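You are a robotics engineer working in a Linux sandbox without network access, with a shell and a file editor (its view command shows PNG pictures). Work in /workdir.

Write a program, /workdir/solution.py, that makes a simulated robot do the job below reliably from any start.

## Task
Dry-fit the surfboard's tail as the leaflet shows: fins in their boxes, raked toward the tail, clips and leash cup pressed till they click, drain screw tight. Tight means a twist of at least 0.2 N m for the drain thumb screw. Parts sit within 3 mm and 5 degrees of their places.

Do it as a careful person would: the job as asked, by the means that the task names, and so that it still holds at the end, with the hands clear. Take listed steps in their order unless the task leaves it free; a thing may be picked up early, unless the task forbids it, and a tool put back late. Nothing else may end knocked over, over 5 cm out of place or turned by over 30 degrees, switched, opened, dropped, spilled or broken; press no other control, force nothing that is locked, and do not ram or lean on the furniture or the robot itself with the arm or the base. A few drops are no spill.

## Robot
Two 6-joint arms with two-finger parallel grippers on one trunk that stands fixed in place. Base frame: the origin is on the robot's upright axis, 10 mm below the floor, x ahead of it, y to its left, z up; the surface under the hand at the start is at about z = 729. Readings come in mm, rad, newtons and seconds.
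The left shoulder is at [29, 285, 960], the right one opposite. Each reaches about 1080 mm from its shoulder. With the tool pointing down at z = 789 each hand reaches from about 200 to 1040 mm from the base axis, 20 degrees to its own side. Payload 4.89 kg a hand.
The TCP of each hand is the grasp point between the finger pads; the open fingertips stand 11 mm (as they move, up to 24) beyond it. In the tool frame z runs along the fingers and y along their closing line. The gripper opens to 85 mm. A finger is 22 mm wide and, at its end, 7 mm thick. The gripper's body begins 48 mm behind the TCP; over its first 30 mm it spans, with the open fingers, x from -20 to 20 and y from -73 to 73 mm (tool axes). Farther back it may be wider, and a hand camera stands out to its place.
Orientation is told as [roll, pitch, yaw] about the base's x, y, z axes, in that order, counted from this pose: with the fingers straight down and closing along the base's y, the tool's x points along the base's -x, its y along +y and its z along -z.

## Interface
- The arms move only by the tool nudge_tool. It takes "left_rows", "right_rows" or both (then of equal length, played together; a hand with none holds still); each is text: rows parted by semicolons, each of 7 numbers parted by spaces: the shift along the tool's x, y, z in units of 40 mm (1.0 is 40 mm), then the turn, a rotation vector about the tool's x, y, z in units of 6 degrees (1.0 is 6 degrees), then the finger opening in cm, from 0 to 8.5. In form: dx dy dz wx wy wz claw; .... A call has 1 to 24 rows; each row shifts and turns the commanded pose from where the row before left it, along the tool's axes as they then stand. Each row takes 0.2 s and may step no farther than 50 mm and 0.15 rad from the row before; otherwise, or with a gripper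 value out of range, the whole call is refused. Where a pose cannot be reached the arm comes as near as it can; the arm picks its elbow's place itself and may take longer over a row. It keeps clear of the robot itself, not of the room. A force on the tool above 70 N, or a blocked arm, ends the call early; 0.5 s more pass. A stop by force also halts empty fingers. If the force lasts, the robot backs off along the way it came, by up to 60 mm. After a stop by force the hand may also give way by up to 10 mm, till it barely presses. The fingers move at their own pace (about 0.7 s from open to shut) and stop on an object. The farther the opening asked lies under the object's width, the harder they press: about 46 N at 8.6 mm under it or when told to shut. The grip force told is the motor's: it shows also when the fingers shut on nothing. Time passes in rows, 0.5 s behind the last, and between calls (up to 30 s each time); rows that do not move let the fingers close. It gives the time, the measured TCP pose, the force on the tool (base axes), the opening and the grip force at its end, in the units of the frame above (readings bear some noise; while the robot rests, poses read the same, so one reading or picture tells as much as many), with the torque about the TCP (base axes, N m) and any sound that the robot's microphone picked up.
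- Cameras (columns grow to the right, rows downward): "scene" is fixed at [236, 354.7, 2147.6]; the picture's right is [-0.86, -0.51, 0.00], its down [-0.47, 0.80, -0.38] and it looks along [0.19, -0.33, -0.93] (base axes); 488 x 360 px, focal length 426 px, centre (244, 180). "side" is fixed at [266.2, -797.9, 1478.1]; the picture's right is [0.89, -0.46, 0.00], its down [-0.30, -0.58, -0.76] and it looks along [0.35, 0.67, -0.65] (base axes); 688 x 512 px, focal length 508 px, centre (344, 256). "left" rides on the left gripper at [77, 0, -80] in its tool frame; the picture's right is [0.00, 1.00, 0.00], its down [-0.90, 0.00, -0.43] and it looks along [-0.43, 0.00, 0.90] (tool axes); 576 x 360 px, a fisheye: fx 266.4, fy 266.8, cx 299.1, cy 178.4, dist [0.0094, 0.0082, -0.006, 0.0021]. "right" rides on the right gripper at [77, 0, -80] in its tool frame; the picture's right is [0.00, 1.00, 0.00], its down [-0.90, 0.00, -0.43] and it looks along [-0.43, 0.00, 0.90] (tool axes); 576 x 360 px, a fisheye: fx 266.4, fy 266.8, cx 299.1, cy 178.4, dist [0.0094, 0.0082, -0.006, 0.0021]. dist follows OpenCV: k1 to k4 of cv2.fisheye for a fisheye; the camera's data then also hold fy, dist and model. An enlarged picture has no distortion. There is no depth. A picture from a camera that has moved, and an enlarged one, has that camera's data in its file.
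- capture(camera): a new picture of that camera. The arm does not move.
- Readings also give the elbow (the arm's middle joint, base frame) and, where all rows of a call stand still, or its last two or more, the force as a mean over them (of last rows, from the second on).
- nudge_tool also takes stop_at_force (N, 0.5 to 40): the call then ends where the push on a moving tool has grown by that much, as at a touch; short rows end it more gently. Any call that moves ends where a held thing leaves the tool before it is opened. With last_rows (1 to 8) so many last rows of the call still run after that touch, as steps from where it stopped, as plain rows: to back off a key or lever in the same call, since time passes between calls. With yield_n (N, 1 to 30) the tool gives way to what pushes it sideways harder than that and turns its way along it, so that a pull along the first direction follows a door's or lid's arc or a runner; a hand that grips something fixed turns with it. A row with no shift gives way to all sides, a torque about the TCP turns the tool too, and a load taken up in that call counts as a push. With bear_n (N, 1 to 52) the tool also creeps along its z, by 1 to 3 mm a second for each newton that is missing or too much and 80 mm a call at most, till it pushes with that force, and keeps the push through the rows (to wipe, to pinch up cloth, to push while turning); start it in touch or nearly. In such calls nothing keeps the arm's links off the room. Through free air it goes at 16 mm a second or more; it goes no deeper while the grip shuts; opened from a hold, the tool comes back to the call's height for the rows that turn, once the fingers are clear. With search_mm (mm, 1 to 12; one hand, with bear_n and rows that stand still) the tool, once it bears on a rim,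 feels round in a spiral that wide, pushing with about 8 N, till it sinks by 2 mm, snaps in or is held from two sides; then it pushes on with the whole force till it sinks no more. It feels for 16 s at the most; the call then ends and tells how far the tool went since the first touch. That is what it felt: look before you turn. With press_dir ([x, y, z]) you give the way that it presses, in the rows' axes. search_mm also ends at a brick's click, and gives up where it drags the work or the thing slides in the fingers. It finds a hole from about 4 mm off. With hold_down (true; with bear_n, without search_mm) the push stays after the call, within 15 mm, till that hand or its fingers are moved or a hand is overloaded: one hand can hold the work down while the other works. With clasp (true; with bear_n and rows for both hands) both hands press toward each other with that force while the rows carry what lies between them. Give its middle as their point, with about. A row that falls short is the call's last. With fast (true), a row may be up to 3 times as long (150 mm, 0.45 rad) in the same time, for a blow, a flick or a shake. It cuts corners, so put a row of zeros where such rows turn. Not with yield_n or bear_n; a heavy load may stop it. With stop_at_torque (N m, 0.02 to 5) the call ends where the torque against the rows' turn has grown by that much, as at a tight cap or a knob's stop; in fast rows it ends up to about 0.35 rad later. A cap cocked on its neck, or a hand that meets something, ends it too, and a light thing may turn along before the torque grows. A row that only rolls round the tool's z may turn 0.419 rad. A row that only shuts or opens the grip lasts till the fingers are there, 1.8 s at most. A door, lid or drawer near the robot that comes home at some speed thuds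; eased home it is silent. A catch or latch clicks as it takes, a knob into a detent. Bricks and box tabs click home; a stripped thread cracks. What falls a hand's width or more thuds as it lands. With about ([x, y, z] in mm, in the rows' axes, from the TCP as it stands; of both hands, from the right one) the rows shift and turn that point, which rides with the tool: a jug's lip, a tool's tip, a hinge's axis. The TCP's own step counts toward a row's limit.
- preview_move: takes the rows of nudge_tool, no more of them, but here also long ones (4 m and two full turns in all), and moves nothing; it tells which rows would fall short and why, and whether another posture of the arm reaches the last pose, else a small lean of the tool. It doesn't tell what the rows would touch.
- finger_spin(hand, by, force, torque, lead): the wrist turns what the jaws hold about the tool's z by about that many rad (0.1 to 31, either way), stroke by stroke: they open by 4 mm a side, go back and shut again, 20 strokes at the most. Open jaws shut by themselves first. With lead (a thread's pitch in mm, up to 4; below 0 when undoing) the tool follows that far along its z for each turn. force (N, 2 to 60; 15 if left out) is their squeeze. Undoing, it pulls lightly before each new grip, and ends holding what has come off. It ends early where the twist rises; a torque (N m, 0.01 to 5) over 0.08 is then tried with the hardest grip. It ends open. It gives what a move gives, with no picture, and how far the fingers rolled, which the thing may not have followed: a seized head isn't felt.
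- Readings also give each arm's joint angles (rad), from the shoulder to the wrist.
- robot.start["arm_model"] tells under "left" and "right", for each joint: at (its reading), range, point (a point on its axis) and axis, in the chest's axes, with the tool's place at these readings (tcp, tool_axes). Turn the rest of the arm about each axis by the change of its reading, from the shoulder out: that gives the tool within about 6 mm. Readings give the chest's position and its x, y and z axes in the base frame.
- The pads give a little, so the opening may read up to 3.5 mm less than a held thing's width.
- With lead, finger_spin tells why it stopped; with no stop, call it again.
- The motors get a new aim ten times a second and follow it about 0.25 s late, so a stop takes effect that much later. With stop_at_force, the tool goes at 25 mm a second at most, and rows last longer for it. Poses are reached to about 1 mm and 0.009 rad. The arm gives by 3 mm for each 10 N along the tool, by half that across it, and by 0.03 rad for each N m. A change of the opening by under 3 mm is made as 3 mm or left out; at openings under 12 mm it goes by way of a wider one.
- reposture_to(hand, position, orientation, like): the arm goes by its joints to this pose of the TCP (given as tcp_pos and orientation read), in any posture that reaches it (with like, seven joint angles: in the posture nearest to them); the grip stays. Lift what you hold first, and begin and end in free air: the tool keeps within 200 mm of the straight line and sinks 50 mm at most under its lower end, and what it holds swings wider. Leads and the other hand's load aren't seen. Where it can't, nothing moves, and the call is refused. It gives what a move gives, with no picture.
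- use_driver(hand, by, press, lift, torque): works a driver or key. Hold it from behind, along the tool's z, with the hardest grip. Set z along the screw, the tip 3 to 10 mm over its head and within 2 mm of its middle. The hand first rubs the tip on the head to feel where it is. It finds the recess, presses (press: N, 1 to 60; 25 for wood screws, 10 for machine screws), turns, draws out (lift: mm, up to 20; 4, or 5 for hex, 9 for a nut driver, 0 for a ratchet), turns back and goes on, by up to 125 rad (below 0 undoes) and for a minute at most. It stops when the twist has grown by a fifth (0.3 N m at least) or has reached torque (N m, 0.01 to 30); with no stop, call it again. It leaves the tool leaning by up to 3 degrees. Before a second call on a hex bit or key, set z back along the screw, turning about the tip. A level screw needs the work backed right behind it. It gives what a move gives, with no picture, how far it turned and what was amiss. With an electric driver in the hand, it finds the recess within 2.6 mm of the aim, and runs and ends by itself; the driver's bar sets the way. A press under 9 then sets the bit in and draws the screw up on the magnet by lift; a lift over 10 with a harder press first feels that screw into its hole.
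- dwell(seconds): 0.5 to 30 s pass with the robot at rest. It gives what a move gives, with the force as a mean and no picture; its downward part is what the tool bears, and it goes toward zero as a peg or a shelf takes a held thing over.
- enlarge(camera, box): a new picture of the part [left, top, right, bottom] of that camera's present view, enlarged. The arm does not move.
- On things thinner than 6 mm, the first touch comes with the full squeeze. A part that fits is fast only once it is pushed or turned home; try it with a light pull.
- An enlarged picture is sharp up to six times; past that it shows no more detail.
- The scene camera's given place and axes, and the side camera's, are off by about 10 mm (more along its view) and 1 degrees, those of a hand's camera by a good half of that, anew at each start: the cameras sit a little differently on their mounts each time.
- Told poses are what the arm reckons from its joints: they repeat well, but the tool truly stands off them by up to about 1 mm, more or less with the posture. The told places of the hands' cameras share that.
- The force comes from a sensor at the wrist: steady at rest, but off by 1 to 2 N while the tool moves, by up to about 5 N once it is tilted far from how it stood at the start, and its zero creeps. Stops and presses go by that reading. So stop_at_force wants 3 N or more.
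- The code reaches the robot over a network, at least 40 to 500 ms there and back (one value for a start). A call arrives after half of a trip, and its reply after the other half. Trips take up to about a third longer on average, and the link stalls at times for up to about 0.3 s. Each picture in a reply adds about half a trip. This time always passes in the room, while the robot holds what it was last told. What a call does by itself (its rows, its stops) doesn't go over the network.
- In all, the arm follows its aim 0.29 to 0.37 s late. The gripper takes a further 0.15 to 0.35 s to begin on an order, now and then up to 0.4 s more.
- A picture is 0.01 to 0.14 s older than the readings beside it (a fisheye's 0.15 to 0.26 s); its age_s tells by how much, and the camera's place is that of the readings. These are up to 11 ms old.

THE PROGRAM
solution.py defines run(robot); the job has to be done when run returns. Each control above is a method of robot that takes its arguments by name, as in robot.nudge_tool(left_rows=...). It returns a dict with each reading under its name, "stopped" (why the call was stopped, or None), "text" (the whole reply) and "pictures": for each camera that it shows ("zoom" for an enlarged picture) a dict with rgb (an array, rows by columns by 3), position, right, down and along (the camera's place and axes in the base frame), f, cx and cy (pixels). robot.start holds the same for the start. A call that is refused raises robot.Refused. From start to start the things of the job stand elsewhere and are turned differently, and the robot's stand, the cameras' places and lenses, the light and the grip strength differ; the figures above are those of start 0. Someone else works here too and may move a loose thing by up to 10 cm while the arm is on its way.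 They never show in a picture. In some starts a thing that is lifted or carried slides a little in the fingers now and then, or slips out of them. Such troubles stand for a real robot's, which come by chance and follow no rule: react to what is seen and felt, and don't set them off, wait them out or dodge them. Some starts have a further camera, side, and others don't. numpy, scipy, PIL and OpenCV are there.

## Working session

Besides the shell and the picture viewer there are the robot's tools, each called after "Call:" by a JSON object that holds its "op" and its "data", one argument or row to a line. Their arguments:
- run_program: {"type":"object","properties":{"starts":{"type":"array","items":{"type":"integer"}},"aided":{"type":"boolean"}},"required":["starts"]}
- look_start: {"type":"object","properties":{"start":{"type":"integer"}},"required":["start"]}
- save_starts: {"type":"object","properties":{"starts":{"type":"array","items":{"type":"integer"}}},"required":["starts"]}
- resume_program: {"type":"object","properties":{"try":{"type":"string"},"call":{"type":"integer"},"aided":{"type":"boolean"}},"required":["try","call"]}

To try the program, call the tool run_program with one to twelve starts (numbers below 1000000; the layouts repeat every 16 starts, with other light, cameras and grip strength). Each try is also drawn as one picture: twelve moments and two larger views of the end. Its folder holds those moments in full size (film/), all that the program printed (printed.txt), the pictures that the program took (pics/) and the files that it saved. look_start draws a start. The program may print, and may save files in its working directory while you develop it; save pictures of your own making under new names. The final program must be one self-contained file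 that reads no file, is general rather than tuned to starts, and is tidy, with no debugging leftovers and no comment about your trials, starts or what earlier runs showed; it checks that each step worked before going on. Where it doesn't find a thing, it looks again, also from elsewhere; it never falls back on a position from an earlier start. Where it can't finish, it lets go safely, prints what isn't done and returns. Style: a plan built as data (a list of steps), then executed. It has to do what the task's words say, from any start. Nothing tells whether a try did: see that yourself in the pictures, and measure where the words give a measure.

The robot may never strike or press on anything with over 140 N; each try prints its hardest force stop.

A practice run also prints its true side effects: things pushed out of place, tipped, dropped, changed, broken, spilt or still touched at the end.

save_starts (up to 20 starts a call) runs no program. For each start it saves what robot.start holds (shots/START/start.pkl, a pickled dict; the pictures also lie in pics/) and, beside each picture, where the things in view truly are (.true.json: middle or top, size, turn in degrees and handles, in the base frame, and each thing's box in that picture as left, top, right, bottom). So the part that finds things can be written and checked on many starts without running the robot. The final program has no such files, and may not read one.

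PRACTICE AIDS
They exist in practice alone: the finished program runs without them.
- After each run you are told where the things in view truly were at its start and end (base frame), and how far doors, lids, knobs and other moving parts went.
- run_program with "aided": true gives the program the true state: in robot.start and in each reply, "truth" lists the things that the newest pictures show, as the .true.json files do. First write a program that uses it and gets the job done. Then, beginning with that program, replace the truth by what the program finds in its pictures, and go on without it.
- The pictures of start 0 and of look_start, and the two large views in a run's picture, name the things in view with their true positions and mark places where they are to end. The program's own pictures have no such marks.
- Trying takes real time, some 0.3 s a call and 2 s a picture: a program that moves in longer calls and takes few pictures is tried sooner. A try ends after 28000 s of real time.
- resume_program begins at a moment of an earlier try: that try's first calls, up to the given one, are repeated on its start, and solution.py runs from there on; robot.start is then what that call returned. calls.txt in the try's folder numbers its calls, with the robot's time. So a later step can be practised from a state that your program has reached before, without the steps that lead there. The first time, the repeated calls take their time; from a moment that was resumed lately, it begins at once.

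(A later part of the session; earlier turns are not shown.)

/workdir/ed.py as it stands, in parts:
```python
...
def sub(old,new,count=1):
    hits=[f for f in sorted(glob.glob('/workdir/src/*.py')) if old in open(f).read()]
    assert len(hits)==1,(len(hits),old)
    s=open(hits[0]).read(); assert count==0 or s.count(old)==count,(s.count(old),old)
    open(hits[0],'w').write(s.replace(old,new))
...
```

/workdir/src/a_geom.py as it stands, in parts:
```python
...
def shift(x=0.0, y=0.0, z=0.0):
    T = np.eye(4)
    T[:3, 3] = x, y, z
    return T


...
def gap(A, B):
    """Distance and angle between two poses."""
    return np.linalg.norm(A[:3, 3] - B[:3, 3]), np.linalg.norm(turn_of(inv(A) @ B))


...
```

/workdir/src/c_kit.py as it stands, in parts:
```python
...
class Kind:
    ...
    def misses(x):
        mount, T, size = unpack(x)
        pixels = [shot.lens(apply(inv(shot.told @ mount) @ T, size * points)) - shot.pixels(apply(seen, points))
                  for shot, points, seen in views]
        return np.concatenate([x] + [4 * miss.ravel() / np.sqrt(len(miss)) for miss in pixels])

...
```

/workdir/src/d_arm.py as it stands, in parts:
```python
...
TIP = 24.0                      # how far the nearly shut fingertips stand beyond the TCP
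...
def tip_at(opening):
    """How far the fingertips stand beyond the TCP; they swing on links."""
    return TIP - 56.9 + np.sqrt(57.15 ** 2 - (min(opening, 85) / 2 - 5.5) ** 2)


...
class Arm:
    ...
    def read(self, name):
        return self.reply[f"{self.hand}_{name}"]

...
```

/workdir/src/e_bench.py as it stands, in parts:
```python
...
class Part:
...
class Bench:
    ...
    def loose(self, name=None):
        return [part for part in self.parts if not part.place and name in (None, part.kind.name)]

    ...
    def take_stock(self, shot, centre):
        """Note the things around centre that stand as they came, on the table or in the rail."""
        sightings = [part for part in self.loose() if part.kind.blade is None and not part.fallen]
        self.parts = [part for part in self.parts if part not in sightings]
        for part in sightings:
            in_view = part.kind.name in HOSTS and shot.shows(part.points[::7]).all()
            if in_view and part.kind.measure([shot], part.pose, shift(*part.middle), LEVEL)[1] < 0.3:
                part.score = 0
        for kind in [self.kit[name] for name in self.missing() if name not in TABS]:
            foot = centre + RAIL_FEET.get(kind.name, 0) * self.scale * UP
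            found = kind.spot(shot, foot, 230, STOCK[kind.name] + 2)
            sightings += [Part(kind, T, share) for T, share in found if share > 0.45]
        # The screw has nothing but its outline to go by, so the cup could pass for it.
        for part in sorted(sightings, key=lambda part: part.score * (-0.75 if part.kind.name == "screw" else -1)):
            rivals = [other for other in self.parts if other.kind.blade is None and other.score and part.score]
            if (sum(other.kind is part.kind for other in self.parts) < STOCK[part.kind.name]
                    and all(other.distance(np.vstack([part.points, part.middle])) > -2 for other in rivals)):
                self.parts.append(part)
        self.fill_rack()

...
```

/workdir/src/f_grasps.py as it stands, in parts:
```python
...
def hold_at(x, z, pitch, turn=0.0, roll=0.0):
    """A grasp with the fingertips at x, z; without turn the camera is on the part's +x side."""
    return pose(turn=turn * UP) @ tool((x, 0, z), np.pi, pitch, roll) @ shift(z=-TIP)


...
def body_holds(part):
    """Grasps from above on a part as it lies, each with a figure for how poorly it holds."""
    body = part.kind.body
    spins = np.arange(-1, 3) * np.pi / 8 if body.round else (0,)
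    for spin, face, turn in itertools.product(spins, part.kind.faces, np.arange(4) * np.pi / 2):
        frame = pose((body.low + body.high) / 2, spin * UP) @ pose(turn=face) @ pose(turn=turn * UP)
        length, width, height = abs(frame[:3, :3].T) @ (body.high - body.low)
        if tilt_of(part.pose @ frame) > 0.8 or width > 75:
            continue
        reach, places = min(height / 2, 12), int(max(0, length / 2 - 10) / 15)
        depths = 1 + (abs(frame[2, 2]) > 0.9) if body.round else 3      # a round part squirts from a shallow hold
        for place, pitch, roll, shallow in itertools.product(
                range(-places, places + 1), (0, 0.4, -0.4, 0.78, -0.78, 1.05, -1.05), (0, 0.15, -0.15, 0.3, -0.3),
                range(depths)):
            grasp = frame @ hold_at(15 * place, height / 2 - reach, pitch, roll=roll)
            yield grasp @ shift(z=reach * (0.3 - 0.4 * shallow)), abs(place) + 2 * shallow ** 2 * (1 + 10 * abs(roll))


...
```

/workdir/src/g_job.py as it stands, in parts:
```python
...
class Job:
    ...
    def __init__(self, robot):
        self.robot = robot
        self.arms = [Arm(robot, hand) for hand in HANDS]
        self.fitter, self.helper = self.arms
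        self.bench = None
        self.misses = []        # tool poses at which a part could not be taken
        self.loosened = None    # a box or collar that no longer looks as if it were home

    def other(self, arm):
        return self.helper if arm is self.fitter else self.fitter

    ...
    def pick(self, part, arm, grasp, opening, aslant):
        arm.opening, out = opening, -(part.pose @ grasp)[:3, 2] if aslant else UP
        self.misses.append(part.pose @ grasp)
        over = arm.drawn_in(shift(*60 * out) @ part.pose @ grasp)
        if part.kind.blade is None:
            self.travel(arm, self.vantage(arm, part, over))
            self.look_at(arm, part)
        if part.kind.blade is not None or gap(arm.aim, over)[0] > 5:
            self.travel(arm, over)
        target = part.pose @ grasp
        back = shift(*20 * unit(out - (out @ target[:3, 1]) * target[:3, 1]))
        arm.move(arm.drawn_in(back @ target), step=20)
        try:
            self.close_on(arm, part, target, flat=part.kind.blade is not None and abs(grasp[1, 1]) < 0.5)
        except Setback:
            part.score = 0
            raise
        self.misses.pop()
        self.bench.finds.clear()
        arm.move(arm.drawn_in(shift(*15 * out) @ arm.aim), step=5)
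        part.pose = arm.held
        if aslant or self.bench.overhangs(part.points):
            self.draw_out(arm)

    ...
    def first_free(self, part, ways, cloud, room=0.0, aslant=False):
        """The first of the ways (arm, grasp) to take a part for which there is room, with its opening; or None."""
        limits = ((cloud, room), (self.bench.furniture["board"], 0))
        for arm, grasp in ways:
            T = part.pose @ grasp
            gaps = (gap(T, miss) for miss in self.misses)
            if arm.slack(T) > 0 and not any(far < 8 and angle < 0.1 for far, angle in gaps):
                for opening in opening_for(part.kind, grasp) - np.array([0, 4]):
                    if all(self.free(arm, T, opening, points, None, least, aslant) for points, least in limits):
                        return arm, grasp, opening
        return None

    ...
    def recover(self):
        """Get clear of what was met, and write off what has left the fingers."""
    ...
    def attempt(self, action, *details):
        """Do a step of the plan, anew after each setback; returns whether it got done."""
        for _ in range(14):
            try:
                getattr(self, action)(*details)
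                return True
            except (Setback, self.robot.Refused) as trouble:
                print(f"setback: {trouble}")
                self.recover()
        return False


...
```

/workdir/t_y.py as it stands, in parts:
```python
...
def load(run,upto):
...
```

```bash
cd /workdir && cat src/d_arm.py && cat harness.py exp.py graft.py ed.py t_y.py && cat d2.py | tail -3
```

```text
# -------------------------------------------------------------------- arms

TIP = 24.0                      # how far the nearly shut fingertips stand beyond the TCP
HAND_MARGINS = np.array([0.7] * 4 + [2.0] * 6 + [5.0] * 2)      # room that each of the hand's blocks needs


def tip_at(opening):
    """How far the fingertips stand beyond the TCP; they swing on links."""
    return TIP - 56.9 + np.sqrt(57.15 ** 2 - (min(opening, 85) / 2 - 5.5) ** 2)


def hand_blocks(opening):
    """The gripper as blocks (low corner, high corner) in the tool's frame; the two pads come first."""
    half, tip = min(opening, 85) / 2, tip_at(opening)
    finger = [((-11, half, tip - 37), (11, half + 7, tip)),
              ((-8, half, tip - 39), (8, half + 13.5, tip - 6)),
              ((-19, half / 2, tip - 54), (19, half + 33, tip - 37)),
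              ((-20, 6, tip - 69), (20, min(half + 44, 73), tip - 54))]
    other = [((a[0], -b[1], a[2]), (b[0], -a[1], b[2])) for a, b in finger]
    body = [((-20, -67, -78), (20, 67, -45)), ((-42, -42, -140), (42, 42, -72)),
            ((-60, -25, -135), (60, 25, -98)), ((52, -26, -120), (104, 26, -70))]
    return np.array([block for pair in zip(finger, other) for block in pair] + body, float)


@functools.lru_cache
def hand_points(opening):
    return np.vstack([lattice(low, high, 12) for low, high in hand_blocks(opening)])


def lowest(T, opening):
    """The height of the gripper's lowest corner."""
    return (hand_blocks(opening) * T[2, :3]).min(1).sum(1).min() + T[2, 3]


def hand_at(T, opening):
    """The gripper's blocks as they stand in a camera's view; the last three hold its own camera."""
    return [(T, low - 1.5, high + 1.5) for low, high in hand_blocks(opening)]


class Arm:
    """One arm: its reach, its readings and its moves."""

    def __init__(self, robot, hand):
        self.robot, self.hand = robot, hand
        self.reply = robot.start
        self.aim = self.pose
        self.opening = min(self.width, 85.0)
        self.part = self.grasp = None           # what it holds, and the tool's pose in that part's frame
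        self.doubts = 0                         # setbacks since it took hold of that part
        self.clicked = False
        self.mount = np.eye(4)
        self.first_shot = self.develop(robot.start["pictures"][hand])
        self.camera = inv(self.pose) @ self.first_shot.told
        model = robot.start["arm_model"][hand]
        point, axis = np.array(model["point"]), np.array(model["axis"])
        self.base = point[0] + robot.start["chest position"]
        self.span = sum(np.linalg.norm(np.cross(point[j] - point[i], axis[1])) for i, j in ((1, 3), (3, 4)))
        self.offset = (point[5] - point[0]) @ axis[1]
        self.wrist = abs((point[6] - point[5]) @ axis[5])
        self.length = abs((model["tcp"] - point[5]) @ axis[6])

    def read(self, name):
        return self.reply[f"{self.hand}_{name}"]

    @property
    def pose(self):
        turn = Rotation.from_euler("xyz", self.read("orientation")).as_rotvec()
        return pose(self.read("tcp_pos"), turn) @ DOWN

    @property
    def pads(self):
        """The frame between the ends of the pads."""
        return self.pose @ shift(z=TIP - 5)

    @property
    def width(self):
        return self.read("width")

    @property
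    def pushed(self):
        """Whether something pushes on the tool; the sensor is the further off, the more the tool is tilted."""
        return np.linalg.norm(self.read("contact_force")) > 9 + 8 * tilt_of(self.pose @ DOWN)

    @property
    def held(self):
        """The pose of the part in the hand."""
        return self.pose @ inv(self.grasp)

    @property
    def held_edges(self):
        """That part's edges as the hand's own camera sees them."""
        return self.part.kind.edges((self.grasp @ self.camera)[:3, 3])

    def wrist_points(self, T):
        """The three wrist joints' places with the tool at T, from the hand inward."""
        outer = T[:3, 3] - self.length * T[:3, 2]
        x, y, _ = outer - self.base
        bearing = np.arctan2(y, x) - np.arcsin(np.clip(self.offset / np.hypot(x, y), -1, 1))
        across = np.array([-np.sin(bearing), np.cos(bearing), 0.0])
        middle = outer - self.wrist * unit(np.cross(T[:3, 2], across))
        return np.array([outer, middle, middle - self.offset * across])

    def slack(self, T):
        """How far the arm is from being fully stretched, folded or twisted with the tool at T."""
        outer, _, inner = wrist = self.wrist_points(T) - self.base
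        stretch, twist = np.linalg.norm(inner), split(T)[5] - np.arctan2(inner[1], inner[0])
        across = np.hypot(wrist[:, 0], wrist[:, 1] + 2 * self.base[1]).min()        # from the other shoulder
        return min(self.span - stretch, stretch - 200, np.hypot(*outer[:2]) - 270, across - 290,
                   300 * (2.85 - abs(twist)))

    def drawn_in(self, T):
        """The pose T, brought toward the arm's base, or away from it, as far as is needed to reach it."""
        for step in (2, -2):
            inward = shift(*unit((self.base - T[:3, 3]) * (1, 1, 0)) * step)
            while self.slack(T) < 3 and self.slack(inward @ T) > self.slack(T) + 0.5:
                T = inward @ T
        return T

    def leant(self, frame, grasp, most):
        """A part's frame, leant about its x axis by no more than is needed to reach the grasp in it."""
        for lean in sorted(np.arange(-most, most + 0.005, 0.01), key=abs):
            T = frame @ pose(turn=(lean, 0, 0))
            if self.slack(shift(z=15) @ T @ grasp) > 7:
                return T
        return frame

    def call(self, control, **arguments):
        self.reply = getattr(self.robot, control)(**arguments)
        self.clicked |= any(sound in str(self.reply.get("heard")) for sound in ("snap", "click"))
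        return self.reply

    def play(self, poses, **options):
        """Run the tool through the poses.  Returns why it stopped early, or None."""
        for first in range(0, len(poses), 24):
            if first and not options and self.pushed:
                return "it has met something"
            rows, aim = [], self.aim
            for T in poses[first:first + 24]:
                step, aim = inv(aim) @ T, T
                numbers = np.r_[step[:3, 3] / 40, np.degrees(turn_of(step)) / 6, self.opening / 10]
                rows.append(" ".join(f"{v:.6f}" for v in numbers))
            reply = self.call("nudge_tool", **{f"{self.hand}_rows": "; ".join(rows)}, **options)
            trouble = reply["stopped"] or next((key for key in reply if "out of reach" in key), None)
            distance, angle = gap(self.pose, aim)
            self.aim = self.pose if trouble or distance > 1.5 or angle > 0.016 else aim
            if trouble:
                return trouble
        return None

    def move(self, *targets, step=40.0, rest=0):
        """Move through free air; anything that stops the arm is a setback."""
        poses = []
        for A, B in zip((self.aim,) + targets, targets):
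            poses += between(A, B, step)
        if min(map(self.slack, poses)) < 0:
            raise Setback(f"the {self.hand} arm cannot reach that far")
        for _ in range(4):
            trouble = self.play(poses + poses[-1:] * rest)
            if trouble and (self.part or "left the tool" not in trouble):
                raise Setback(f"the {self.hand} arm was held up: {trouble}")
            if gap(self.aim, poses[-1])[0] < 0.1:
                return
            if self.pushed:
                raise Setback(f"the {self.hand} arm has met something")
            poses, rest = between(self.aim, poses[-1], 10), 1

    def rise(self, height, step=10.0):
        self.move(self.drawn_in(shift(z=height) @ self.aim), step=step)

    def feel(self, target, force=6.0, step=3.0):
        """Move slowly; returns whether something was touched on the way."""
        return bool(self.play(between(self.aim, target, step, 0.02), stop_at_force=force))

    def bear(self, force):
        """Push straight down on what the tool touches, little by little, till it clicks or has that force."""
        for _ in range(20):
            missing = force - self.read("contact_force")[2]
            deeper = shift(z=-np.clip(0.3 * missing, 1, 4)) @ self.aim
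            if missing < 1 or self.clicked or self.play(between(self.aim, deeper, 0.5) + [deeper] * 2):
                return

    def grope(self):
        """Feel around for the hole on whose rim the held part stands."""
        self.play([self.aim] * 3, bear_n=10, search_mm=3, press_dir=(-self.aim[2, :3]).tolist())

    def settle(self, target, points, tolerance):
        """Stand at target so that points on the tool are within tolerance of their places, seen from above.

        The joints ignore very small changes, so each new try starts with a step away.
        """
        self.move(target, step=20)
        aim = target
        for attempt in range(10):
            miss = (apply(self.pose, points) - apply(target, points)) * (1, 1, 0)
            if np.linalg.norm(miss, axis=1).max() < tolerance * (1 + attempt / 8):
                break
            aim = shift(*-miss.mean(0) / (attempt + 2)) @ aim
            self.move(shift(-2.5, 2.5, 3) @ aim @ pose(turn=(0.012, 0.012, 0.02)), aim)

    def grip(self, opening):
        self.opening = float(np.clip(opening, 0, 85))
        self.play([self.aim] * 2)

    def cloud(self, T, opening):
        """Points on the hand and the wrist with the tool at T."""
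        ball = 70 * unit(lattice((-1, -1, -1), (1, 1, 1), 0.7))
        return np.vstack([apply(T, hand_points(opening))] + [point + ball for point in self.wrist_points(T)])

    def develop(self, picture, screen=(), blocks=()):
        return Shot(picture, self.mount, [*hand_at(self.pose, self.width)[:-3], *blocks], screen)

    def would_show(self, T, points, screen, blocks=()):
        """The share of the points that the camera would see with the tool at T."""
        shot = copy.copy(self.first_shot)
        shot.eye, shot.screen = T @ self.camera @ self.mount, screen
        shot.blocks = [*hand_at(T, self.width)[:-3], *blocks]
        return shot.shows(points).mean()

    def shoot(self, points=None, screen=(), blocks=()):
        """An enlarged picture of the points, or of all that lies clear of the fingers."""
        wide = self.first_shot
        low, high = np.array([wide.centre[0] - 145, 0]), np.array([wide.centre[0] + 145, 290])
        if points is not None:
            pixels = wide.lens(apply(inv(self.pose @ self.camera @ self.mount), points))
            low, high = np.clip([pixels.min(0) - 14, pixels.max(0) + 14], 0, wide.size)
        side = int(np.clip(max(high - low), 96, min(wide.size)))
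        left, top = (int(v) for v in np.clip((low + high - side) / 2, 0, wide.size - side))
        reply = self.robot.enlarge(camera=self.hand, box=[left, top, left + side, top + side])
        return self.develop(reply["pictures"]["zoom"], screen, blocks)

    def viewpoint(self, point, distance, yaw=0.0, slant=(0.0, 0.0)):
        """A tool pose whose camera looks down at the point, at another slant where the arm needs that."""
        away = unit((point - self.base) * (1, 1, 0))
        for lean in sorted(np.arange(-0.8, 2.0, 0.05), key=abs):
            ray = unit(np.r_[slant, -1.0] + lean * away)
            T = pose(turn=swing(-UP, ray)) @ tool((0, 0, 0), yaw, 0.3)
            T[:3, 3] = point - distance * max(1.0, lean) * ray - (T @ self.camera)[:3, 3]
            if self.slack(T) > 15:
                break
        return T


# ======== development harness (not part of the final program)
import pickle, time, traceback, base64, zlib
np.set_printoptions(precision=2, suppress=True, linewidth=200)
LOG = open('log.txt', 'w'); REC = []; CALL = [0]
def note(*a):
    print(CALL[0], *a, file=LOG, flush=True)
def six(T): return '[%s | %s]' % (' '.join('%.2f' % v for v in T[:3, 3]), ' '.join('%.0f' % v for v in 1000 * turn_of(T)))
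KNOWN = ('t', 'stopped', 'text', 'pictures', 'chest position', 'chest axes', 'truth')
class Spy:
    def __init__(self, robot): self._r = robot; self.start = robot.start; self.Refused = robot.Refused
    def __getattr__(self, name):
        def call(**k):
            r = getattr(self._r, name)(**k); CALL[0] += 1
            if name in ('enlarge', 'capture'):
                for p in r['pictures'].values(): p['call'] = CALL[0]
                return r
            h = k.get('hand') or ('left' if 'left_rows' in k or name == 'dwell' else 'right')
            extra = {a: b for a, b in r.items() if a not in KNOWN and not a.startswith(('left_', 'right_', 'stopped')) and 'joints allow' not in a and a != 'stops so far'}
            opts = ' '.join('%s=%s' % (a[:4], b) for a, b in k.items() if not a.endswith(('rows', 'dir', 'hand')))
            if h + '_tcp_pos' in r:
                note('   .', name[:5], h[0], 't=%.0f' % r['t'], opts or '', np.array(r[h + '_tcp_pos']), 'F', np.array(r[h + '_contact_force']), 'w', r[h + '_width'], (r['stopped'] or '').split('): ')[-1].split(';')[0].replace('the force on the tool changed by as much as was asked', 'TOUCH'), extra or '')
            else: note('   .', name, r['text'][:300])
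            return r
        return call
_init = Shot.__init__
def _shot(self, picture, *a, **k):
    _init(self, picture, *a, **k); self.call = picture.get('call', 0)
Shot.__init__ = _shot
_refine = refine
def refine(views, guess, spread, reaches=(3.0, 1.5, 0.8)):
    T, q = _refine(views, guess, spread, reaches)
    who = [f.name for f in traceback.extract_stack()[-9:-1] if f.name != 'measure']
    multi = any(w in who for w in ('spot', 'sight_board', 'slid', 'triangulate', 'take_stock', 'best_fit', 'look_in_hand'))
    for shot, edges in views:
        if 'slid' in who or 'triangulate' in who:
            if q <= max([r['q'] for r in REC if r['call'] == shot.call and r['who'] == who and r['reaches'] == reaches], default=-1): continue
        REC.append(dict(call=shot.call, eye=shot.eye, vis=shot.shows(apply(guess, edges[:, :3])), edges=edges.astype(np.float32), guess=guess, spread=spread, reaches=reaches, T=T, q=q, who=who, blocks=shot.blocks))
    if not multi: note('  fit', who[-1], '%.2f' % q, six(inv(guess) @ T))
    return T, q
_measure = Kind.measure
def measure(self, shots, T, *a, **k):
    n = len(REC); out = _measure(self, shots, T, *a, **k)
    for r in REC[n:]: r.update(kind=self.name, part0=T, part=out[0])
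    return out
Kind.measure = measure
def _trace(name):
    f = getattr(Job, name)
    def g(self, *a, **k):
        note('>', name, *[x.hand if isinstance(x, Arm) else '%s %s' % (x.kind.name, six(x.pose)) if isinstance(x, Part) else six(x) if isinstance(x, np.ndarray) and x.shape == (4, 4) else '' if isinstance(x, list) else x for x in a])
        return f(self, *a, **k)
    g.__name__ = name; setattr(Job, name, g)
for _n in ('pick', 'draw_fin', 'hand_over', 'set_down', 'seek', 'survey', 'insert', 'drag'): _trace(_n)
def dump():
    pickle.dump(REC, open('rec.pkl', 'wb'))

import sys, types, copy
def _module(): sys.modules[Shot.__module__] = types.SimpleNamespace(**globals())
Shot.__getstate__ = lambda self: {k: v for k, v in self.__dict__.items() if k != 'image'}
Spy.__reduce__ = lambda self: (list, ())
CK = {}
def checkpoint(J, label=''):
    _module(); CK[CALL[0]] = zlib.compress(pickle.dumps((J, label))); note('CHECKPOINT', label)
    pickle.dump(CK, open('ck.pkl', 'wb'))
def restore(robot):
    _module(); J, label = pickle.loads(zlib.decompress(base64.b85decode(RESUME)))
    J.robot = robot; J.misses = getattr(J, 'misses', []); J.loosened = getattr(J, 'loosened', None)
    if not hasattr(J.bench, 'hull'): J.bench.hull = cv2.convexHull(np.vstack([J.bench.spots + d for d in 35 * circle(2)[:, :3]] + [J.bench.furniture['board'], J.bench.loose('rack')[0].points])[:, :2].astype(np.float32))
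    J.bench.back = Bench(J.bench.board, 1).back; J.bench.finds = getattr(J.bench, 'finds', [])
    kit = make_kit(J.bench.scale); J.bench.kit = kit
    for p in J.bench.parts + list(J.bench.racked.values()): p.kind = kit[p.kind.name]
    for a in J.arms: a.robot = robot
    return J, label
RESUME = None
SNAPS = []
def snap(robot, point, radius=150, cam=None):
    """a picture from a fixed camera, for the developer"""
    robot = getattr(robot, '_r', robot); CALL[0] += 1
    if not SNAPS:
        try: p = robot.capture(camera=cam or 'side')['pictures']
        except Exception: p = robot.capture(camera='scene')['pictures']
        SNAPS.append(next(iter(p.items()))); CALL[0] += 1
    cam, p = SNAPS[0]; sh = Shot(p, np.eye(4)); c = sh.pixels(np.array(point, float)); r = int(max(20, radius * sh.focal[0] / np.linalg.norm(sh.eye[:3, 3] - point)))
    l, t = (int(v) for v in np.clip(c - r, 0, sh.size - 2 * r))
    im = cv2.resize(robot.enlarge(camera=cam, box=[l, t, l + 2 * r, t + 2 * r])['pictures']['zoom']['rgb'], (380, 380), interpolation=cv2.INTER_AREA)
    cv2.putText(im, str(CALL[0]), (3, 14), 0, .5, (255, 0, 255)); SNAPS.append(im)
    ims = SNAPS[1:] + [0 * im] * (-len(SNAPS[1:]) % 4 if len(SNAPS) > 5 else 0)
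    cv2.imwrite('snaps.png', np.vstack([np.hstack(ims[i:i + 4]) for i in range(0, len(ims), 4)])[..., ::-1])
def snap_after(*names, radius=150):
    def wrap_(name):
        f = getattr(Job, name)
        def g(self, *a, **k):
            arm = next((x for x in a if isinstance(x, Arm)), self.fitter)
            try: return f(self, *a, **k)
            finally: snap(self.robot, arm.pads[:3, 3], radius)
        g.__name__ = name; setattr(Job, name, g)
    for n in names: wrap_(n)

STOP = 99
def run(robot):
    try:
        if RESUME: J, first = restore(Spy(robot))
        else: J, first = Job(Spy(robot)), 0
        for i, step in list(enumerate(PLAN))[first:STOP]:
            for k in range(10):
                if i > 1: checkpoint(J, i)
                note('STEP', i, step)
                try: getattr(J, step[0])(*step[1:]); break
                except (Setback, robot.Refused) as e:
                    print(CALL[0], i, str(e)[:60]); note('SETBACK', e); J.recover()
            else:
                print('FAILED', step); break
            if i == 1: note('STOCK', J.bench.scale, J.bench.missing(), ['%s %.2f %.0f %.0f' % (p.kind.name, p.score, *p.pose[:2, 3]) for p in J.bench.parts])
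        else: print('DONE')
        J.stand_clear()
    except Exception: traceback.print_exc(-3)
    dump()

# graft a checkpoint of another try onto this moment
_restore = restore
def restore(robot):
    J, label = _restore(robot); B = J.bench
    for a in J.arms:
        a.reply = robot.start; a.aim = a.pose; a.opening = min(85, a.width); a.part = None
    CALL[0], upto, lost = GRAFT
    for i, (_, name, place, _) in list(enumerate(PLAN))[label:upto + (lost is not None)]:
        parts = sorted(B.at_hand(name), key=lambda p: np.linalg.norm(p.middle - J.fitter.base))
        p = parts[-1] if name in TABS else parts[0]; B.unrack(p)
        if i < upto: p.pose, p.place = B.seat(p.kind, place)[0] @ shift(z=-p.kind.depth), place
        else: p.write_off(); p.pose = upright((*lost, B.table), 0)
    return J, upto
import glob
def sub(old,new,count=1):
    hits=[f for f in sorted(glob.glob('/workdir/src/*.py')) if old in open(f).read()]
    assert len(hits)==1,(len(hits),old)
    s=open(hits[0]).read(); assert count==0 or s.count(old)==count,(s.count(old),old)
    open(hits[0],'w').write(s.replace(old,new))
def span(a,b,new):
    hits=[f for f in sorted(glob.glob('/workdir/src/*.py')) if a in open(f).read()]
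    assert len(hits)==1,(len(hits),a)
    s=open(hits[0]).read(); assert s.count(a)==1,a
    i=s.index(a); j=s.index(b,i+1) if b else len(s)
    open(hits[0],'w').write(s[:i]+new+s[j:])
exec(open('/workdir/show.py').read().split("if __name__")[0])
import time
note=lambda *a:None; six=lambda T:''
def load(run,upto):
    J=job_at(run); B=J.bench; J.misses=[]; J.loosened=None; B.finds=[]
    kit=make_kit(B.scale); B.kit=kit; B.back=Bench(B.board,1).back
    for p in B.parts+list(B.racked.values()): p.kind=kit[p.kind.name]
    B.note_table()
    for _,name,place,_ in PLAN[2:upto]:
        parts=sorted(B.at_hand(name),key=lambda p:np.linalg.norm(p.middle-J.fitter.base))
        p=parts[-1] if name in TABS else parts[0]; B.unrack(p)
        p.pose,p.place=B.seat(p.kind,place)[0]@shift(z=-p.kind.depth),place
    return J,B
if __name__=='__main__' and 't_y' in sys.argv[0]:
    J,B=load('045_start8',5)
    p,=B.loose('medium box'); p.pose=upright((733,30,B.table),np.radians(4)); p.fallen=True
    print(B.table,B.board[:3,3],B.scale,(apply(inv(B.board),p.points)/B.scale).max(0),BOARD_OUTLINE[:4])
    ways=B.ways_out(p); print(len(ways),np.round(ways[:5]))
    cloud=B.cloud(p); pts=p.points; c=pts.mean(0)[:2]; top=np.r_[c,pts[:,2].max()]
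    for pitch in (0,.4,-.4,.8,-.8):
        print(pitch,[ '%.0f/%.0f'%tuple(min(B.room(a,shift(z=2+z)@tool(top,yaw,pitch)@shift(11*np.sign(pitch),0,-TIP),0,cloud) for z in zs) for zs in ((0,),(0,25,50,80))) for a in J.arms[1:] for yaw in np.arange(-6,6)*np.pi/6])
    except Exception: traceback.print_exc(-3)
    dump()
STOP=3
```

```bash
cd /workdir && sed -n 1,140p src/a_geom.py && grep -n "STOCK\|RACK_SLOTS\|^HOSTS\|^PASSABLE\|^UNKEYED\|^RAIL_FEET" src/c_kit.py && ls runs | tail -20
```

```text
"""Dry-fit a five-fin surfboard tail with a two-armed robot.

Lengths are in mm, angles in rad, forces in N.  A pose is a 4 x 4 matrix.
"""
import copy
import functools
import itertools
from dataclasses import dataclass, field

import cv2
import numpy as np
from scipy.ndimage import gaussian_filter1d
from scipy.optimize import least_squares
from scipy.spatial import cKDTree
from scipy.spatial.transform import Rotation

HANDS = ("left", "right")
SIDE = {"left": 1.0, "right": -1.0}
UP = np.array([0.0, 0.0, 1.0])


class Setback(Exception):
    """An action did not have the effect that was expected of it."""


# ---------------------------------------------------------------- geometry

def pose(place=(0, 0, 0), turn=(0, 0, 0)):
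    T = np.eye(4)
    T[:3, :3] = cv2.Rodrigues(np.array(turn, float))[0]
    T[:3, 3] = place
    return T


def shift(x=0.0, y=0.0, z=0.0):
    T = np.eye(4)
    T[:3, 3] = x, y, z
    return T


def upright(place, yaw):
    return pose(place, (0, 0, yaw))


def inv(T):
    out = np.eye(4)
    out[:3, :3] = T[:3, :3].T
    out[:3, 3] = -T[:3, :3].T @ T[:3, 3]
    return out


def apply(T, points):
    return np.asarray(points, float) @ T[:3, :3].T + T[:3, 3]


def turn_of(T):
    return Rotation.from_matrix(T[:3, :3]).as_rotvec()


def yaw_of(T):
    return np.arctan2(T[1, 0], T[0, 0])


def tilt_of(T):
    return np.arccos(np.clip(T[2, 2], -1, 1))


def wrap(angle, period=2 * np.pi):
    return (angle + period / 2) % period - period / 2


def unit(v):
    return v / (np.linalg.norm(v, axis=-1, keepdims=True) + 1e-12)


def gap(A, B):
    """Distance and angle between two poses."""
    return np.linalg.norm(A[:3, 3] - B[:3, 3]), np.linalg.norm(turn_of(inv(A) @ B))


def planar(T):
    """The share of a motion that stays in the plane y = 0."""
    return pose(T[:3, 3] * (1, 0, 1), turn_of(T) * (0, 1, 0))


def swing(a, b):
    """Rotation vector of the shortest turn that takes direction a to direction b."""
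    axis = np.cross(a, b)
    return unit(axis) * np.arctan2(np.linalg.norm(axis), np.dot(a, b))


def lattice(low, high, step):
    """Points, at most step apart, that fill a block."""
    lines = [np.linspace(a, b, int(np.ceil((b - a) / step)) + 1) for a, b in zip(low, high)]
    return np.stack(np.meshgrid(*lines), -1).reshape(-1, 3)


def distances(points, blocks):
    """For each block (low corner, high corner) how far the nearest point lies outside it."""
    beyond = np.maximum(blocks[:, None, 0] - points, points - blocks[:, None, 1])
    return (np.linalg.norm(np.maximum(beyond, 0), axis=2) + np.minimum(beyond.max(2), 0)).min(1, initial=1e3)


def padded(points, margin):
    """The corners of an upright block that holds the points with a margin."""
    return corners([(points.min(0) - margin, points.max(0) + margin)])


def corners(blocks):
    return np.array([corner for block in blocks for corner in itertools.product(*np.transpose(block))])


DOWN = np.diag([-1.0, 1.0, -1.0, 1.0])


def tool(place, yaw=0.0, pitch=0.0, roll=0.0):
    """Tool pose: fingers down, pitched about the closing line, rolled, and turned by yaw."""
    return upright(place, yaw) @ pose(turn=(roll, 0, 0)) @ pose(turn=(0, pitch, 0)) @ DOWN


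def split(T):
    """A tool pose as six numbers (place, lean, yaw) that can be blended without winding up the wrist."""
    lean = swing(-UP, T[:3, 2])
    return np.r_[T[:3, 3], lean[:2], yaw_of(pose(turn=-lean) @ T @ DOWN)]


def join(v):
    return pose(v[:3], (v[3], v[4], 0)) @ upright((0, 0, 0), v[5]) @ DOWN


def between(A, B, step, turn=0.13):
    """Tool poses from A (left out) to B, at most step and turn apart."""
    a, b = split(A), split(B)
    d = b - a
    n = int(max(1, np.ceil(np.linalg.norm(d[:3]) / step),
                np.ceil((np.linalg.norm(d[3:5]) + abs(d[5])) / turn)))
    return [join(a + d * k / n) for k in range(1, n + 1)]

12:HOSTS = ("short box", "medium box", "long box", "collar", "cup")       # these go into the board itself
13:UNKEYED = ("collar", "screw")      # these look and fit the same however they are turned about their axes
17:PASSABLE = ("clip", *TABS)      # these have room for the fingers of both hands
18:RACK_SLOTS = {104: "small fin", 52: "small fin", 0: "large fin", -52: "large fin", -104: "keel"}
19:RAIL_FEET = {"screw": 7.5, "clip": 9.5}     # how high above the table these stand in their rail
20:STOCK = {"short box": 2, "medium box": 2, "long box": 1, "collar": 1, "cup": 1, "screw": 1,
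255:    slots = [rectangle(TABS[name] + 2, 8.6, 1, (0, y, 28)) for y, name in RACK_SLOTS.items()]
064_start146
064_start152
065_start146
066_start152
067_start146
068_start157
068_start158
068_start159
068_start160
068_start161
068_start162
068_start163
068_start164
068_start165
068_start166
068_start167
068_start168
069_start163
070_start163
071_start163
```

```bash
cd /workdir && cat > e1.py <<'EOF'
exec(open('/workdir/ed.py').read())
sub('''        sightings = [part for part in self.loose() if part.kind.blade is None and not part.fallen]
        self.parts = [part for part in self.parts if part not in sightings]
        for part in sightings:
            in_view''','''        known = [part for part in self.loose() if part.kind.blade is None and not part.fallen]
        self.parts = [part for part in self.parts if part not in known]
        sightings = known + [Part(part.kind, part.pose, 0) for part in known]       # what is ruled out goes missing
        for part in known:
            in_view''')
sub('''            rivals = [other for other in self.parts if other.kind.blade is None and other.score and part.score]
''','''            rivals = [other for other in self.parts if other.kind.blade is None and other.score and part.score
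                      and not (other.fallen and part in known)]
''')
sub('''            grasp = frame @ hold_at(15 * place, height / 2 - reach, pitch, roll=roll)
            yield grasp @ shift(z=reach * (0.3 - 0.4 * shallow)), abs(place) + 2 * shallow ** 2 * (1 + 10 * abs(roll))
''','''            deeper = reach * (0.3 - 0.4 * shallow)
            if reach + deeper - (TIP - tip_at(width)) - abs(roll) * width / 2 > 2.5:       # both fingers bite
                yield (frame @ hold_at(15 * place, height / 2 - reach, pitch, roll=roll) @ shift(z=deeper),
                       abs(place) + 2 * shallow ** 2 * (1 + 10 * abs(roll)))
''')
sub('''        self.misses = []        # tool poses at which a part could not be taken
''','''        self.misses = []        # tool poses, from a part's middle, at which it could not be taken in this step
''')
sub('''        self.misses.append(part.pose @ grasp)
''','''        self.misses.append(shift(*-part.middle) @ part.pose @ grasp)
''')
sub('''            gaps = (gap(T, miss) for miss in self.misses)
''','''            gaps = (gap(T, shift(*part.middle) @ miss) for miss in self.misses)
''')
sub('''        for _ in range(14):
            try:
                getattr(self, action)(*details)
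                return True
            except (Setback, self.robot.Refused) as trouble:
                print(f"setback: {trouble}")
                self.recover()
        return False
''','''        self.misses.clear()
        for setbacks in range(14):
            try:
                if setbacks:
                    self.recover()
                getattr(self, action)(*details)
                return True
            except Exception as trouble:        # whatever goes wrong, the hands still have to be emptied and cleared
                print(f"setback: {trouble}")
        return False
''')
EOF
python3 e1.py && sed -n 1,135p src/c_kit.py; ls runs/068_start158 runs/069_start163
```

```text
# ----------------------------------------------------------------- the kit
# Shapes at the kit's nominal size; its true scale is measured.  The board's frame lies
# in its top at the middle pocket, with x toward the nose.

POCKETS = {                     # name: x, y, length
    "front left": (140, 165, 136), "front right": (140, -165, 136),
    "rear left": (-15, 110, 116), "rear right": (-15, -110, 116),
    "middle": (0, 0, 166),
}
HOLES = {"drain": (180, 0, 22), "leash": (-145, 0, 28)}     # name: x, y, diameter
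HOSTS = ("short box", "medium box", "long box", "collar", "cup")       # these go into the board itself
UNKEYED = ("collar", "screw")      # these look and fit the same however they are turned about their axes
BOARD_HEIGHT = 80.0
BOARD_OUTLINE = np.array([(-190, 92), (-178, 113), (-140, 136), (-60, 169), (0, 189), (100, 212), (400, 250)])
TABS = {"small fin": 69, "large fin": 89, "keel": 119}
PASSABLE = ("clip", *TABS)      # these have room for the fingers of both hands
RACK_SLOTS = {104: "small fin", 52: "small fin", 0: "large fin", -52: "large fin", -104: "keel"}
RAIL_FEET = {"screw": 7.5, "clip": 9.5}     # how high above the table these stand in their rail
STOCK = {"short box": 2, "medium box": 2, "long box": 1, "collar": 1, "cup": 1, "screw": 1,
         "small fin": 2, "large fin": 2, "keel": 1, "clip": 5, "rack": 1}
LEVEL = (3, 3, 0.5, 0.005, 0.005, 0.2)      # how unsure the pose of a thing on a level surface is
FACES = np.pi / 2 * np.array([  # the ways to rest, in the order of the turns that it takes to get upright
    (0, 0, 0), (0, 1, 0), (0, -1, 0), (1, 0, 0), (-1, 0, 0), (2, 0, 0)])
PROPPED = {"clip": [(0, 0.77, 0)], "screw": [(0, 0.96, 0)]}     # these can also rest aslant, on shank and head
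SOCKET = 12.2                   # from a box's end to the middle of its clip socket
FIN_PROFILE = np.array([        # in chords behind the blade's front, and in blade heights
    (0, 0), (.06, .127), (.169, .289), (.291, .44), (.432, .584), (.636, .745), (.839, .867), (1.02, .945),
    (1.214, .998), (1.27, 1), (1.321, .953), (1.291, .872), (1.197, .747), (1.077, .597), (.989, .446),
    (.95, .296), (.961, .148), (1, 0)])


class Solid:
    """An upright block, or without a width a cylinder, with rounded edges."""

    def __init__(self, length, width, low, high, rounding, chamfer=0):
        half = np.array([length, width or length]) / 2
        self.low, self.high, self.rounding = np.r_[-half, low], np.r_[half, high], rounding
        self.round = not width
        corners = circle(2, count=32)[:, :2] if self.round else np.array([(1, -1), (1, 1), (-1, 1), (-1, -1)])
        self.core = corners * (half - rounding)
        if chamfer:
            self.core = np.hstack([self.core + chamfer * unit(np.roll(self.core, way, 0) - self.core)
                                   for way in (1, -1)]).reshape(-1, 2)

    def silhouette(self, eye, step=None):
        r, ends = self.rounding, np.roll(self.core, -1, 0)
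        normals = np.cross(np.c_[unit(ends - self.core), 0 * ends[:, 0]], UP)
        front = ((eye[:2] - self.core) * normals[:, :2]).sum(1) > r
        levels = {-1: self.low[2] + r, 1: self.high[2] - r}
        lines = [(np.r_[a, z], np.r_[b, z], normal + way * UP)
                 for way, z in levels.items() for a, b, normal, seen in zip(self.core, ends, normals, front)
                 if seen != ((eye[2] - z) * way > r)]
        lines += [(np.r_[a, levels[-1]], np.r_[a, levels[1]], normals[i] + normals[i - 1])
                  for i, a in enumerate(self.core) if front[i] != front[i - 1]]
        edges = np.vstack([segment(*line, 0, step) for line in lines])
        normal = unit(np.cross(edges[:, 3:6], edges[:, :3] - eye))
        edges[:, 6:9] = normal * np.sign((normal * edges[:, 6:9]).sum(1, keepdims=True))
        edges[:, :3] += r * edges[:, 6:9]
        return edges

    def covers(self, eye, points):
        """Which of the points lie before or behind this solid, seen from eye."""
        size = np.array([0.92, 0.38, 1]) if self.round else 1
        blocks = [(pose(turn=turn * UP), self.low * size, self.high * size)
                  for turn in np.arange(4 if self.round else 1) * np.pi / 4]
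        return blocked(eye, 2 * points - eye, blocks)

    def points(self):
        points = lattice(self.low, self.high, max(4.0, min(self.high[:2]) / 10))
        points = points[((points == self.low) | (points == self.high)).any(1)]
        if self.round:
            radius = np.linalg.norm(points[:, :2], axis=1, keepdims=True)
            points[:, :2] *= self.high[0] / np.maximum(radius, self.high[0])
        return points


@dataclass(eq=False)
class Kind:
    """A sort of part.  Its frame lies in the middle of its foot, with z up and x along it."""
    name: str
    solids: list
    depth: float                    # how far it goes into its seat
    hue: tuple = None               # middle and half width in degrees, least saturation
    marks: np.ndarray = field(default_factory=lambda: np.zeros((0, 10)))
    blade: np.ndarray = None        # a fin's outline

    def __post_init__(self):
        self.points = np.vstack([solid.points() for solid in self.solids])
        if self.blade is not None:
            outline = self.blade[:, ::2].astype(np.float32)
            inner = [p for p in lattice(self.blade.min(0), self.blade.max(0), 5.0)
                     if cv2.pointPolygonTest(outline, (p[0], p[2]), False) > 0]
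            self.points = np.vstack([self.points, inner, self.rim()[:, :3]])
        self.body = self.solids[-1]
        self.low, self.high = self.points.min(0), self.points.max(0)
        self.middle = (self.low + self.high) / 2
        self.faces = FACES[[0, 3, 4]] if self.blade is not None else FACES[[0, 1, 2, 5]] if self.body.round else FACES
        rests = (*self.faces, *PROPPED.get(self.name, ()))
        self.looks = [face for face in rests if min(face) >= 0]     # less the mirror images

    def rim(self):
        return np.vstack([segment(a, b, np.cross((0, 1, 0), unit(b - a))) for a, b in zip(self.blade, self.blade[1:])])

    def broadside(self, eye):
        return abs(unit(eye - self.middle)[1]) > 0.3

    def edges(self, eye):
        """The edges that show from eye, which is given in the part's frame."""
        if self.blade is not None:
            tab = self.body.silhouette(eye, 1.2)
            toe = tab[tab[:, 0] > self.blade[0, 0] - 4]
            if not self.broadside(eye):
                return toe
            return np.vstack([toe[::3], tab[tab[:, 2] < self.depth - 1][::4], self.rim()])
        edges = [solid.silhouette(eye, 1.5 if self.name == "clip" else None) for solid in self.solids]
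        if len(self.solids) > 1:        # shank and head: keep the outline that they have together
            edges = [own[~other.covers(eye, own[:, :3])] for own, other in zip(edges, self.solids[::-1])]
        if unit(eye - self.body.high[2] * UP)[2] > 0.1:
            edges.append(self.marks)
        return np.vstack(edges)

    def coloured(self, colours):
        """Which of the colours could be this part's."""
        if self.hue is None:
            return np.ones(colours.shape[:-1], bool)
        hsv = cv2.cvtColor(colours.reshape(1, -1, 3) / 255, cv2.COLOR_RGB2HSV).reshape(colours.shape)
        return (abs(wrap(hsv[..., 0] - self.hue[0], 360)) < self.hue[1]) & (hsv[..., 1] > self.hue[2])

    def colour_share(self, shot, T):
        """How much of the part, if it is at T, has the right colour in the picture."""
        points = apply(T, self.points + 0.2 * (self.points.mean(0) - self.points))
        if self.blade is None:
            points = points[points[:, 2] > points[:, 2].max() - 3]
        points = points[shot.shows(points)]
runs/068_start158:
calls.txt
film
film.png
pics
printed.txt
solution.py

runs/069_start163:
calls.txt
ck.pkl
film
film.png
log.txt
pics
printed.txt
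rec.pkl
solution.py
```

```bash
cd /workdir && cat > e1.py <<'EOF'
exec(open('/workdir/ed.py').read())
sub('''        for setbacks in range(14):
            try:
                if setbacks:
                    self.recover()
''','''        for _ in range(14):
            try:
''')
sub('''                print(f"setback: {trouble}")
''','''                print(f"setback: {trouble}")
                self.recover()
''')
EOF
python3 e1.py && python3 -c "
import pickle;print(sorted(pickle.load(open('runs/069_start163/ck.pkl','rb'))))"; cat runs/068_start163/printed.txt; cat runs/068_start158/printed.txt | head -20
```

```text
[53]
setback: the large fin has swung in the fingers
setback: the left arm was held up: stopped in row 5 (left hand): the held thing left the tool; the commanded pose is now the measured one
setback: the left arm was held up: stopped in row 13 (left hand): the held thing left the tool; the commanded pose is now the measured one
setback: the left arm was held up: stopped in row 12 (left hand): the held thing left the tool; the commanded pose is now the measured one
setback: the clip has shifted in the fingers
setback: the left arm was held up: stopped in row 1 (left hand): the held thing left the tool; the commanded pose is now the measured one
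setback: the left arm was held up: stopped in row 10 (left hand): the held thing left the tool; the commanded pose is now the measured one
setback: the left arm was held up: stopped in row 17 (left hand): the held thing left the tool; the commanded pose is now the measured one
setback: the fingers did not close on the clip
setback: the fingers did not close on the clip
setback: the fingers did not close on the clip
setback: the fingers did not close on the clip
setback: the clip has shifted in the fingers
setback: the left arm was held up: stopped in row 19 (left hand): the held thing left the tool; the commanded pose is now the measured one
setback: the fingers did not close on the clip
setback: the fingers did not close on the clip
setback: the fingers did not close on the clip
setback: the fingers did not close on the clip
setback: the fingers did not close on the clip
setback: the fingers did not close on the clip
setback: the fingers did not close on the clip
not done: fit, clip, rear right, click
not done: fit, clip, middle, click
setback: the left arm was held up: stopped in row 6 (left hand): the held thing left the tool; the commanded pose is now the measured one
setback: no loose collar was found
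setback: the collar is not where it was
setback: no loose collar was found
Traceback (most recent call last):
  File "solution.py", line 2124, in run
    left = list(itertools.dropwhile(lambda step: job.attempt(*step), PLAN))
  File "solution.py", line 2124, in <lambda>
    left = list(itertools.dropwhile(lambda step: job.attempt(*step), PLAN))
                                                 ~~~~~~~~~~~^^^^^^^
  File "solution.py", line 2094, in attempt
    getattr(self, action)(*details)
    ~~~~~~~~~~~~~~~~~~~~~^^^^^^^^^^
  File "solution.py", line 2060, in fit
    self.fetch(self.bench.kit[name], place)
    ~~~~~~~~~~^^^^^^^^^^^^^^^^^^^^^^^^^^^^^
```

View /workdir/runs/068_start158/film.png

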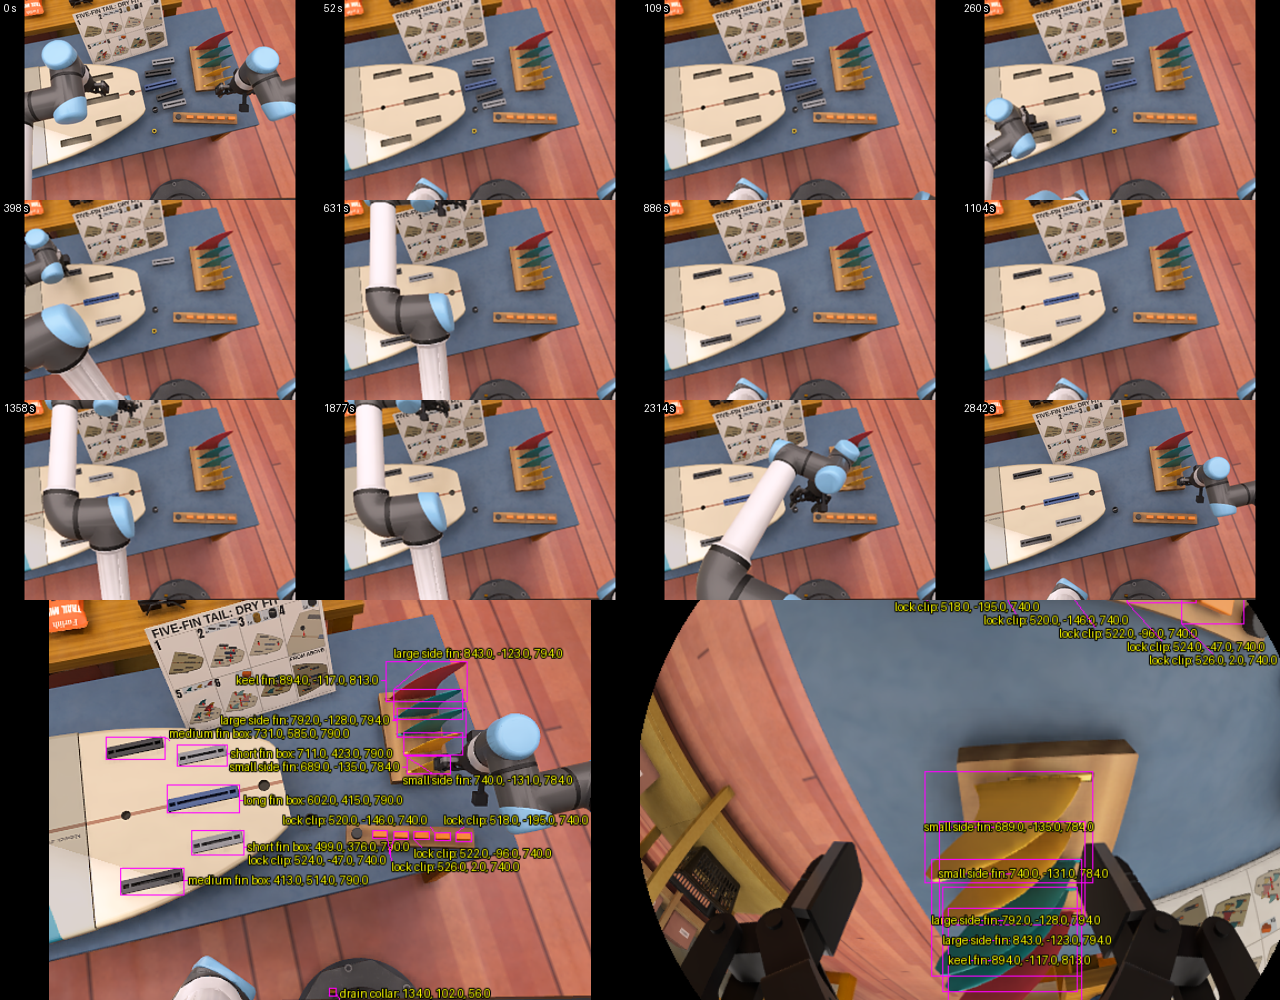

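```bash
cd /workdir && diff -r bak/src_0700 src; grep -n "left the tool" runs/068_start158/calls.txt | cut -c1-200 | head; head -c 600 runs/068_start158/calls.txt
```

```text
diff -r bak/src_0700/e_bench.py src/e_bench.py
101,103c101,104
<         sightings = [part for part in self.loose() if part.kind.blade is None and not part.fallen]
<         self.parts = [part for part in self.parts if part not in sightings]
<         for part in sightings:
---
>         known = [part for part in self.loose() if part.kind.blade is None and not part.fallen]
>         self.parts = [part for part in self.parts if part not in known]
>         sightings = known + [Part(part.kind, part.pose, 0) for part in known]       # what is ruled out goes missing
>         for part in known:
113c114,115
<             rivals = [other for other in self.parts if other.kind.blade is None and other.score and part.score]
---
>             rivals = [other for other in self.parts if other.kind.blade is None and other.score and part.score
>                       and not (other.fallen and part in known)]
diff -r bak/src_0700/f_grasps.py src/f_grasps.py
85,86c85,88
<             grasp = frame @ hold_at(15 * place, height / 2 - reach, pitch, roll=roll)
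<             yield grasp @ shift(z=reach * (0.3 - 0.4 * shallow)), abs(place) + 2 * shallow ** 2 * (1 + 10 * abs(roll))
---
>             deeper = reach * (0.3 - 0.4 * shallow)
>             if reach + deeper - (TIP - tip_at(width)) - abs(roll) * width / 2 > 2.5:       # both fingers bite
>                 yield (frame @ hold_at(15 * place, height / 2 - reach, pitch, roll=roll) @ shift(z=deeper),
>                        abs(place) + 2 * shallow ** 2 * (1 + 10 * abs(roll)))
diff -r bak/src_0700/g_job.py src/g_job.py
25c25
<         self.misses = []        # tool poses at which a part could not be taken
---
>         self.misses = []        # tool poses, from a part's middle, at which it could not be taken in this step
276c276
<         self.misses.append(part.pose @ grasp)
---
>         self.misses.append(shift(*-part.middle) @ part.pose @ grasp)
383c383
<             gaps = (gap(T, miss) for miss in self.misses)
---
>             gaps = (gap(T, shift(*part.middle) @ miss) for miss in self.misses)
713a714
>         self.misses.clear()
718c719
<             except (Setback, self.robot.Refused) as trouble:
---
>             except Exception as trouble:        # whatever goes wrong, the hands still have to be emptied and cleared
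1 4.8 s nudge_tool
2 7.3 s nudge_tool
3 7.5 s enlarge
4 13.1 s nudge_tool
5 13.3 s enlarge
6 19.3 s nudge_tool
7 21.8 s nudge_tool
8 22.1 s enlarge
9 26.2 s nudge_tool
10 26.5 s enlarge
11 30.8 s nudge_tool
12 31.1 s enlarge
13 34.6 s nudge_tool
14 34.9 s enlarge
15 39.8 s nudge_tool
16 40.1 s enlarge
17 43.4 s nudge_tool
18 43.7 s enlarge
19 46.8 s nudge_tool
20 47.1 s enlarge
21 52.1 s nudge_tool
22 53.4 s nudge_tool
23 60.0 s nudge_tool
24 63.6 s nudge_tool
25 63.9 s enlarge
26 69.1 s nudge_tool
27 69.3 s enlarge
28 75.3 s nudge_tool
29 77.6 s nudge_tool
30 77.9 s enlarge
31 82.0 s nudge_to
```

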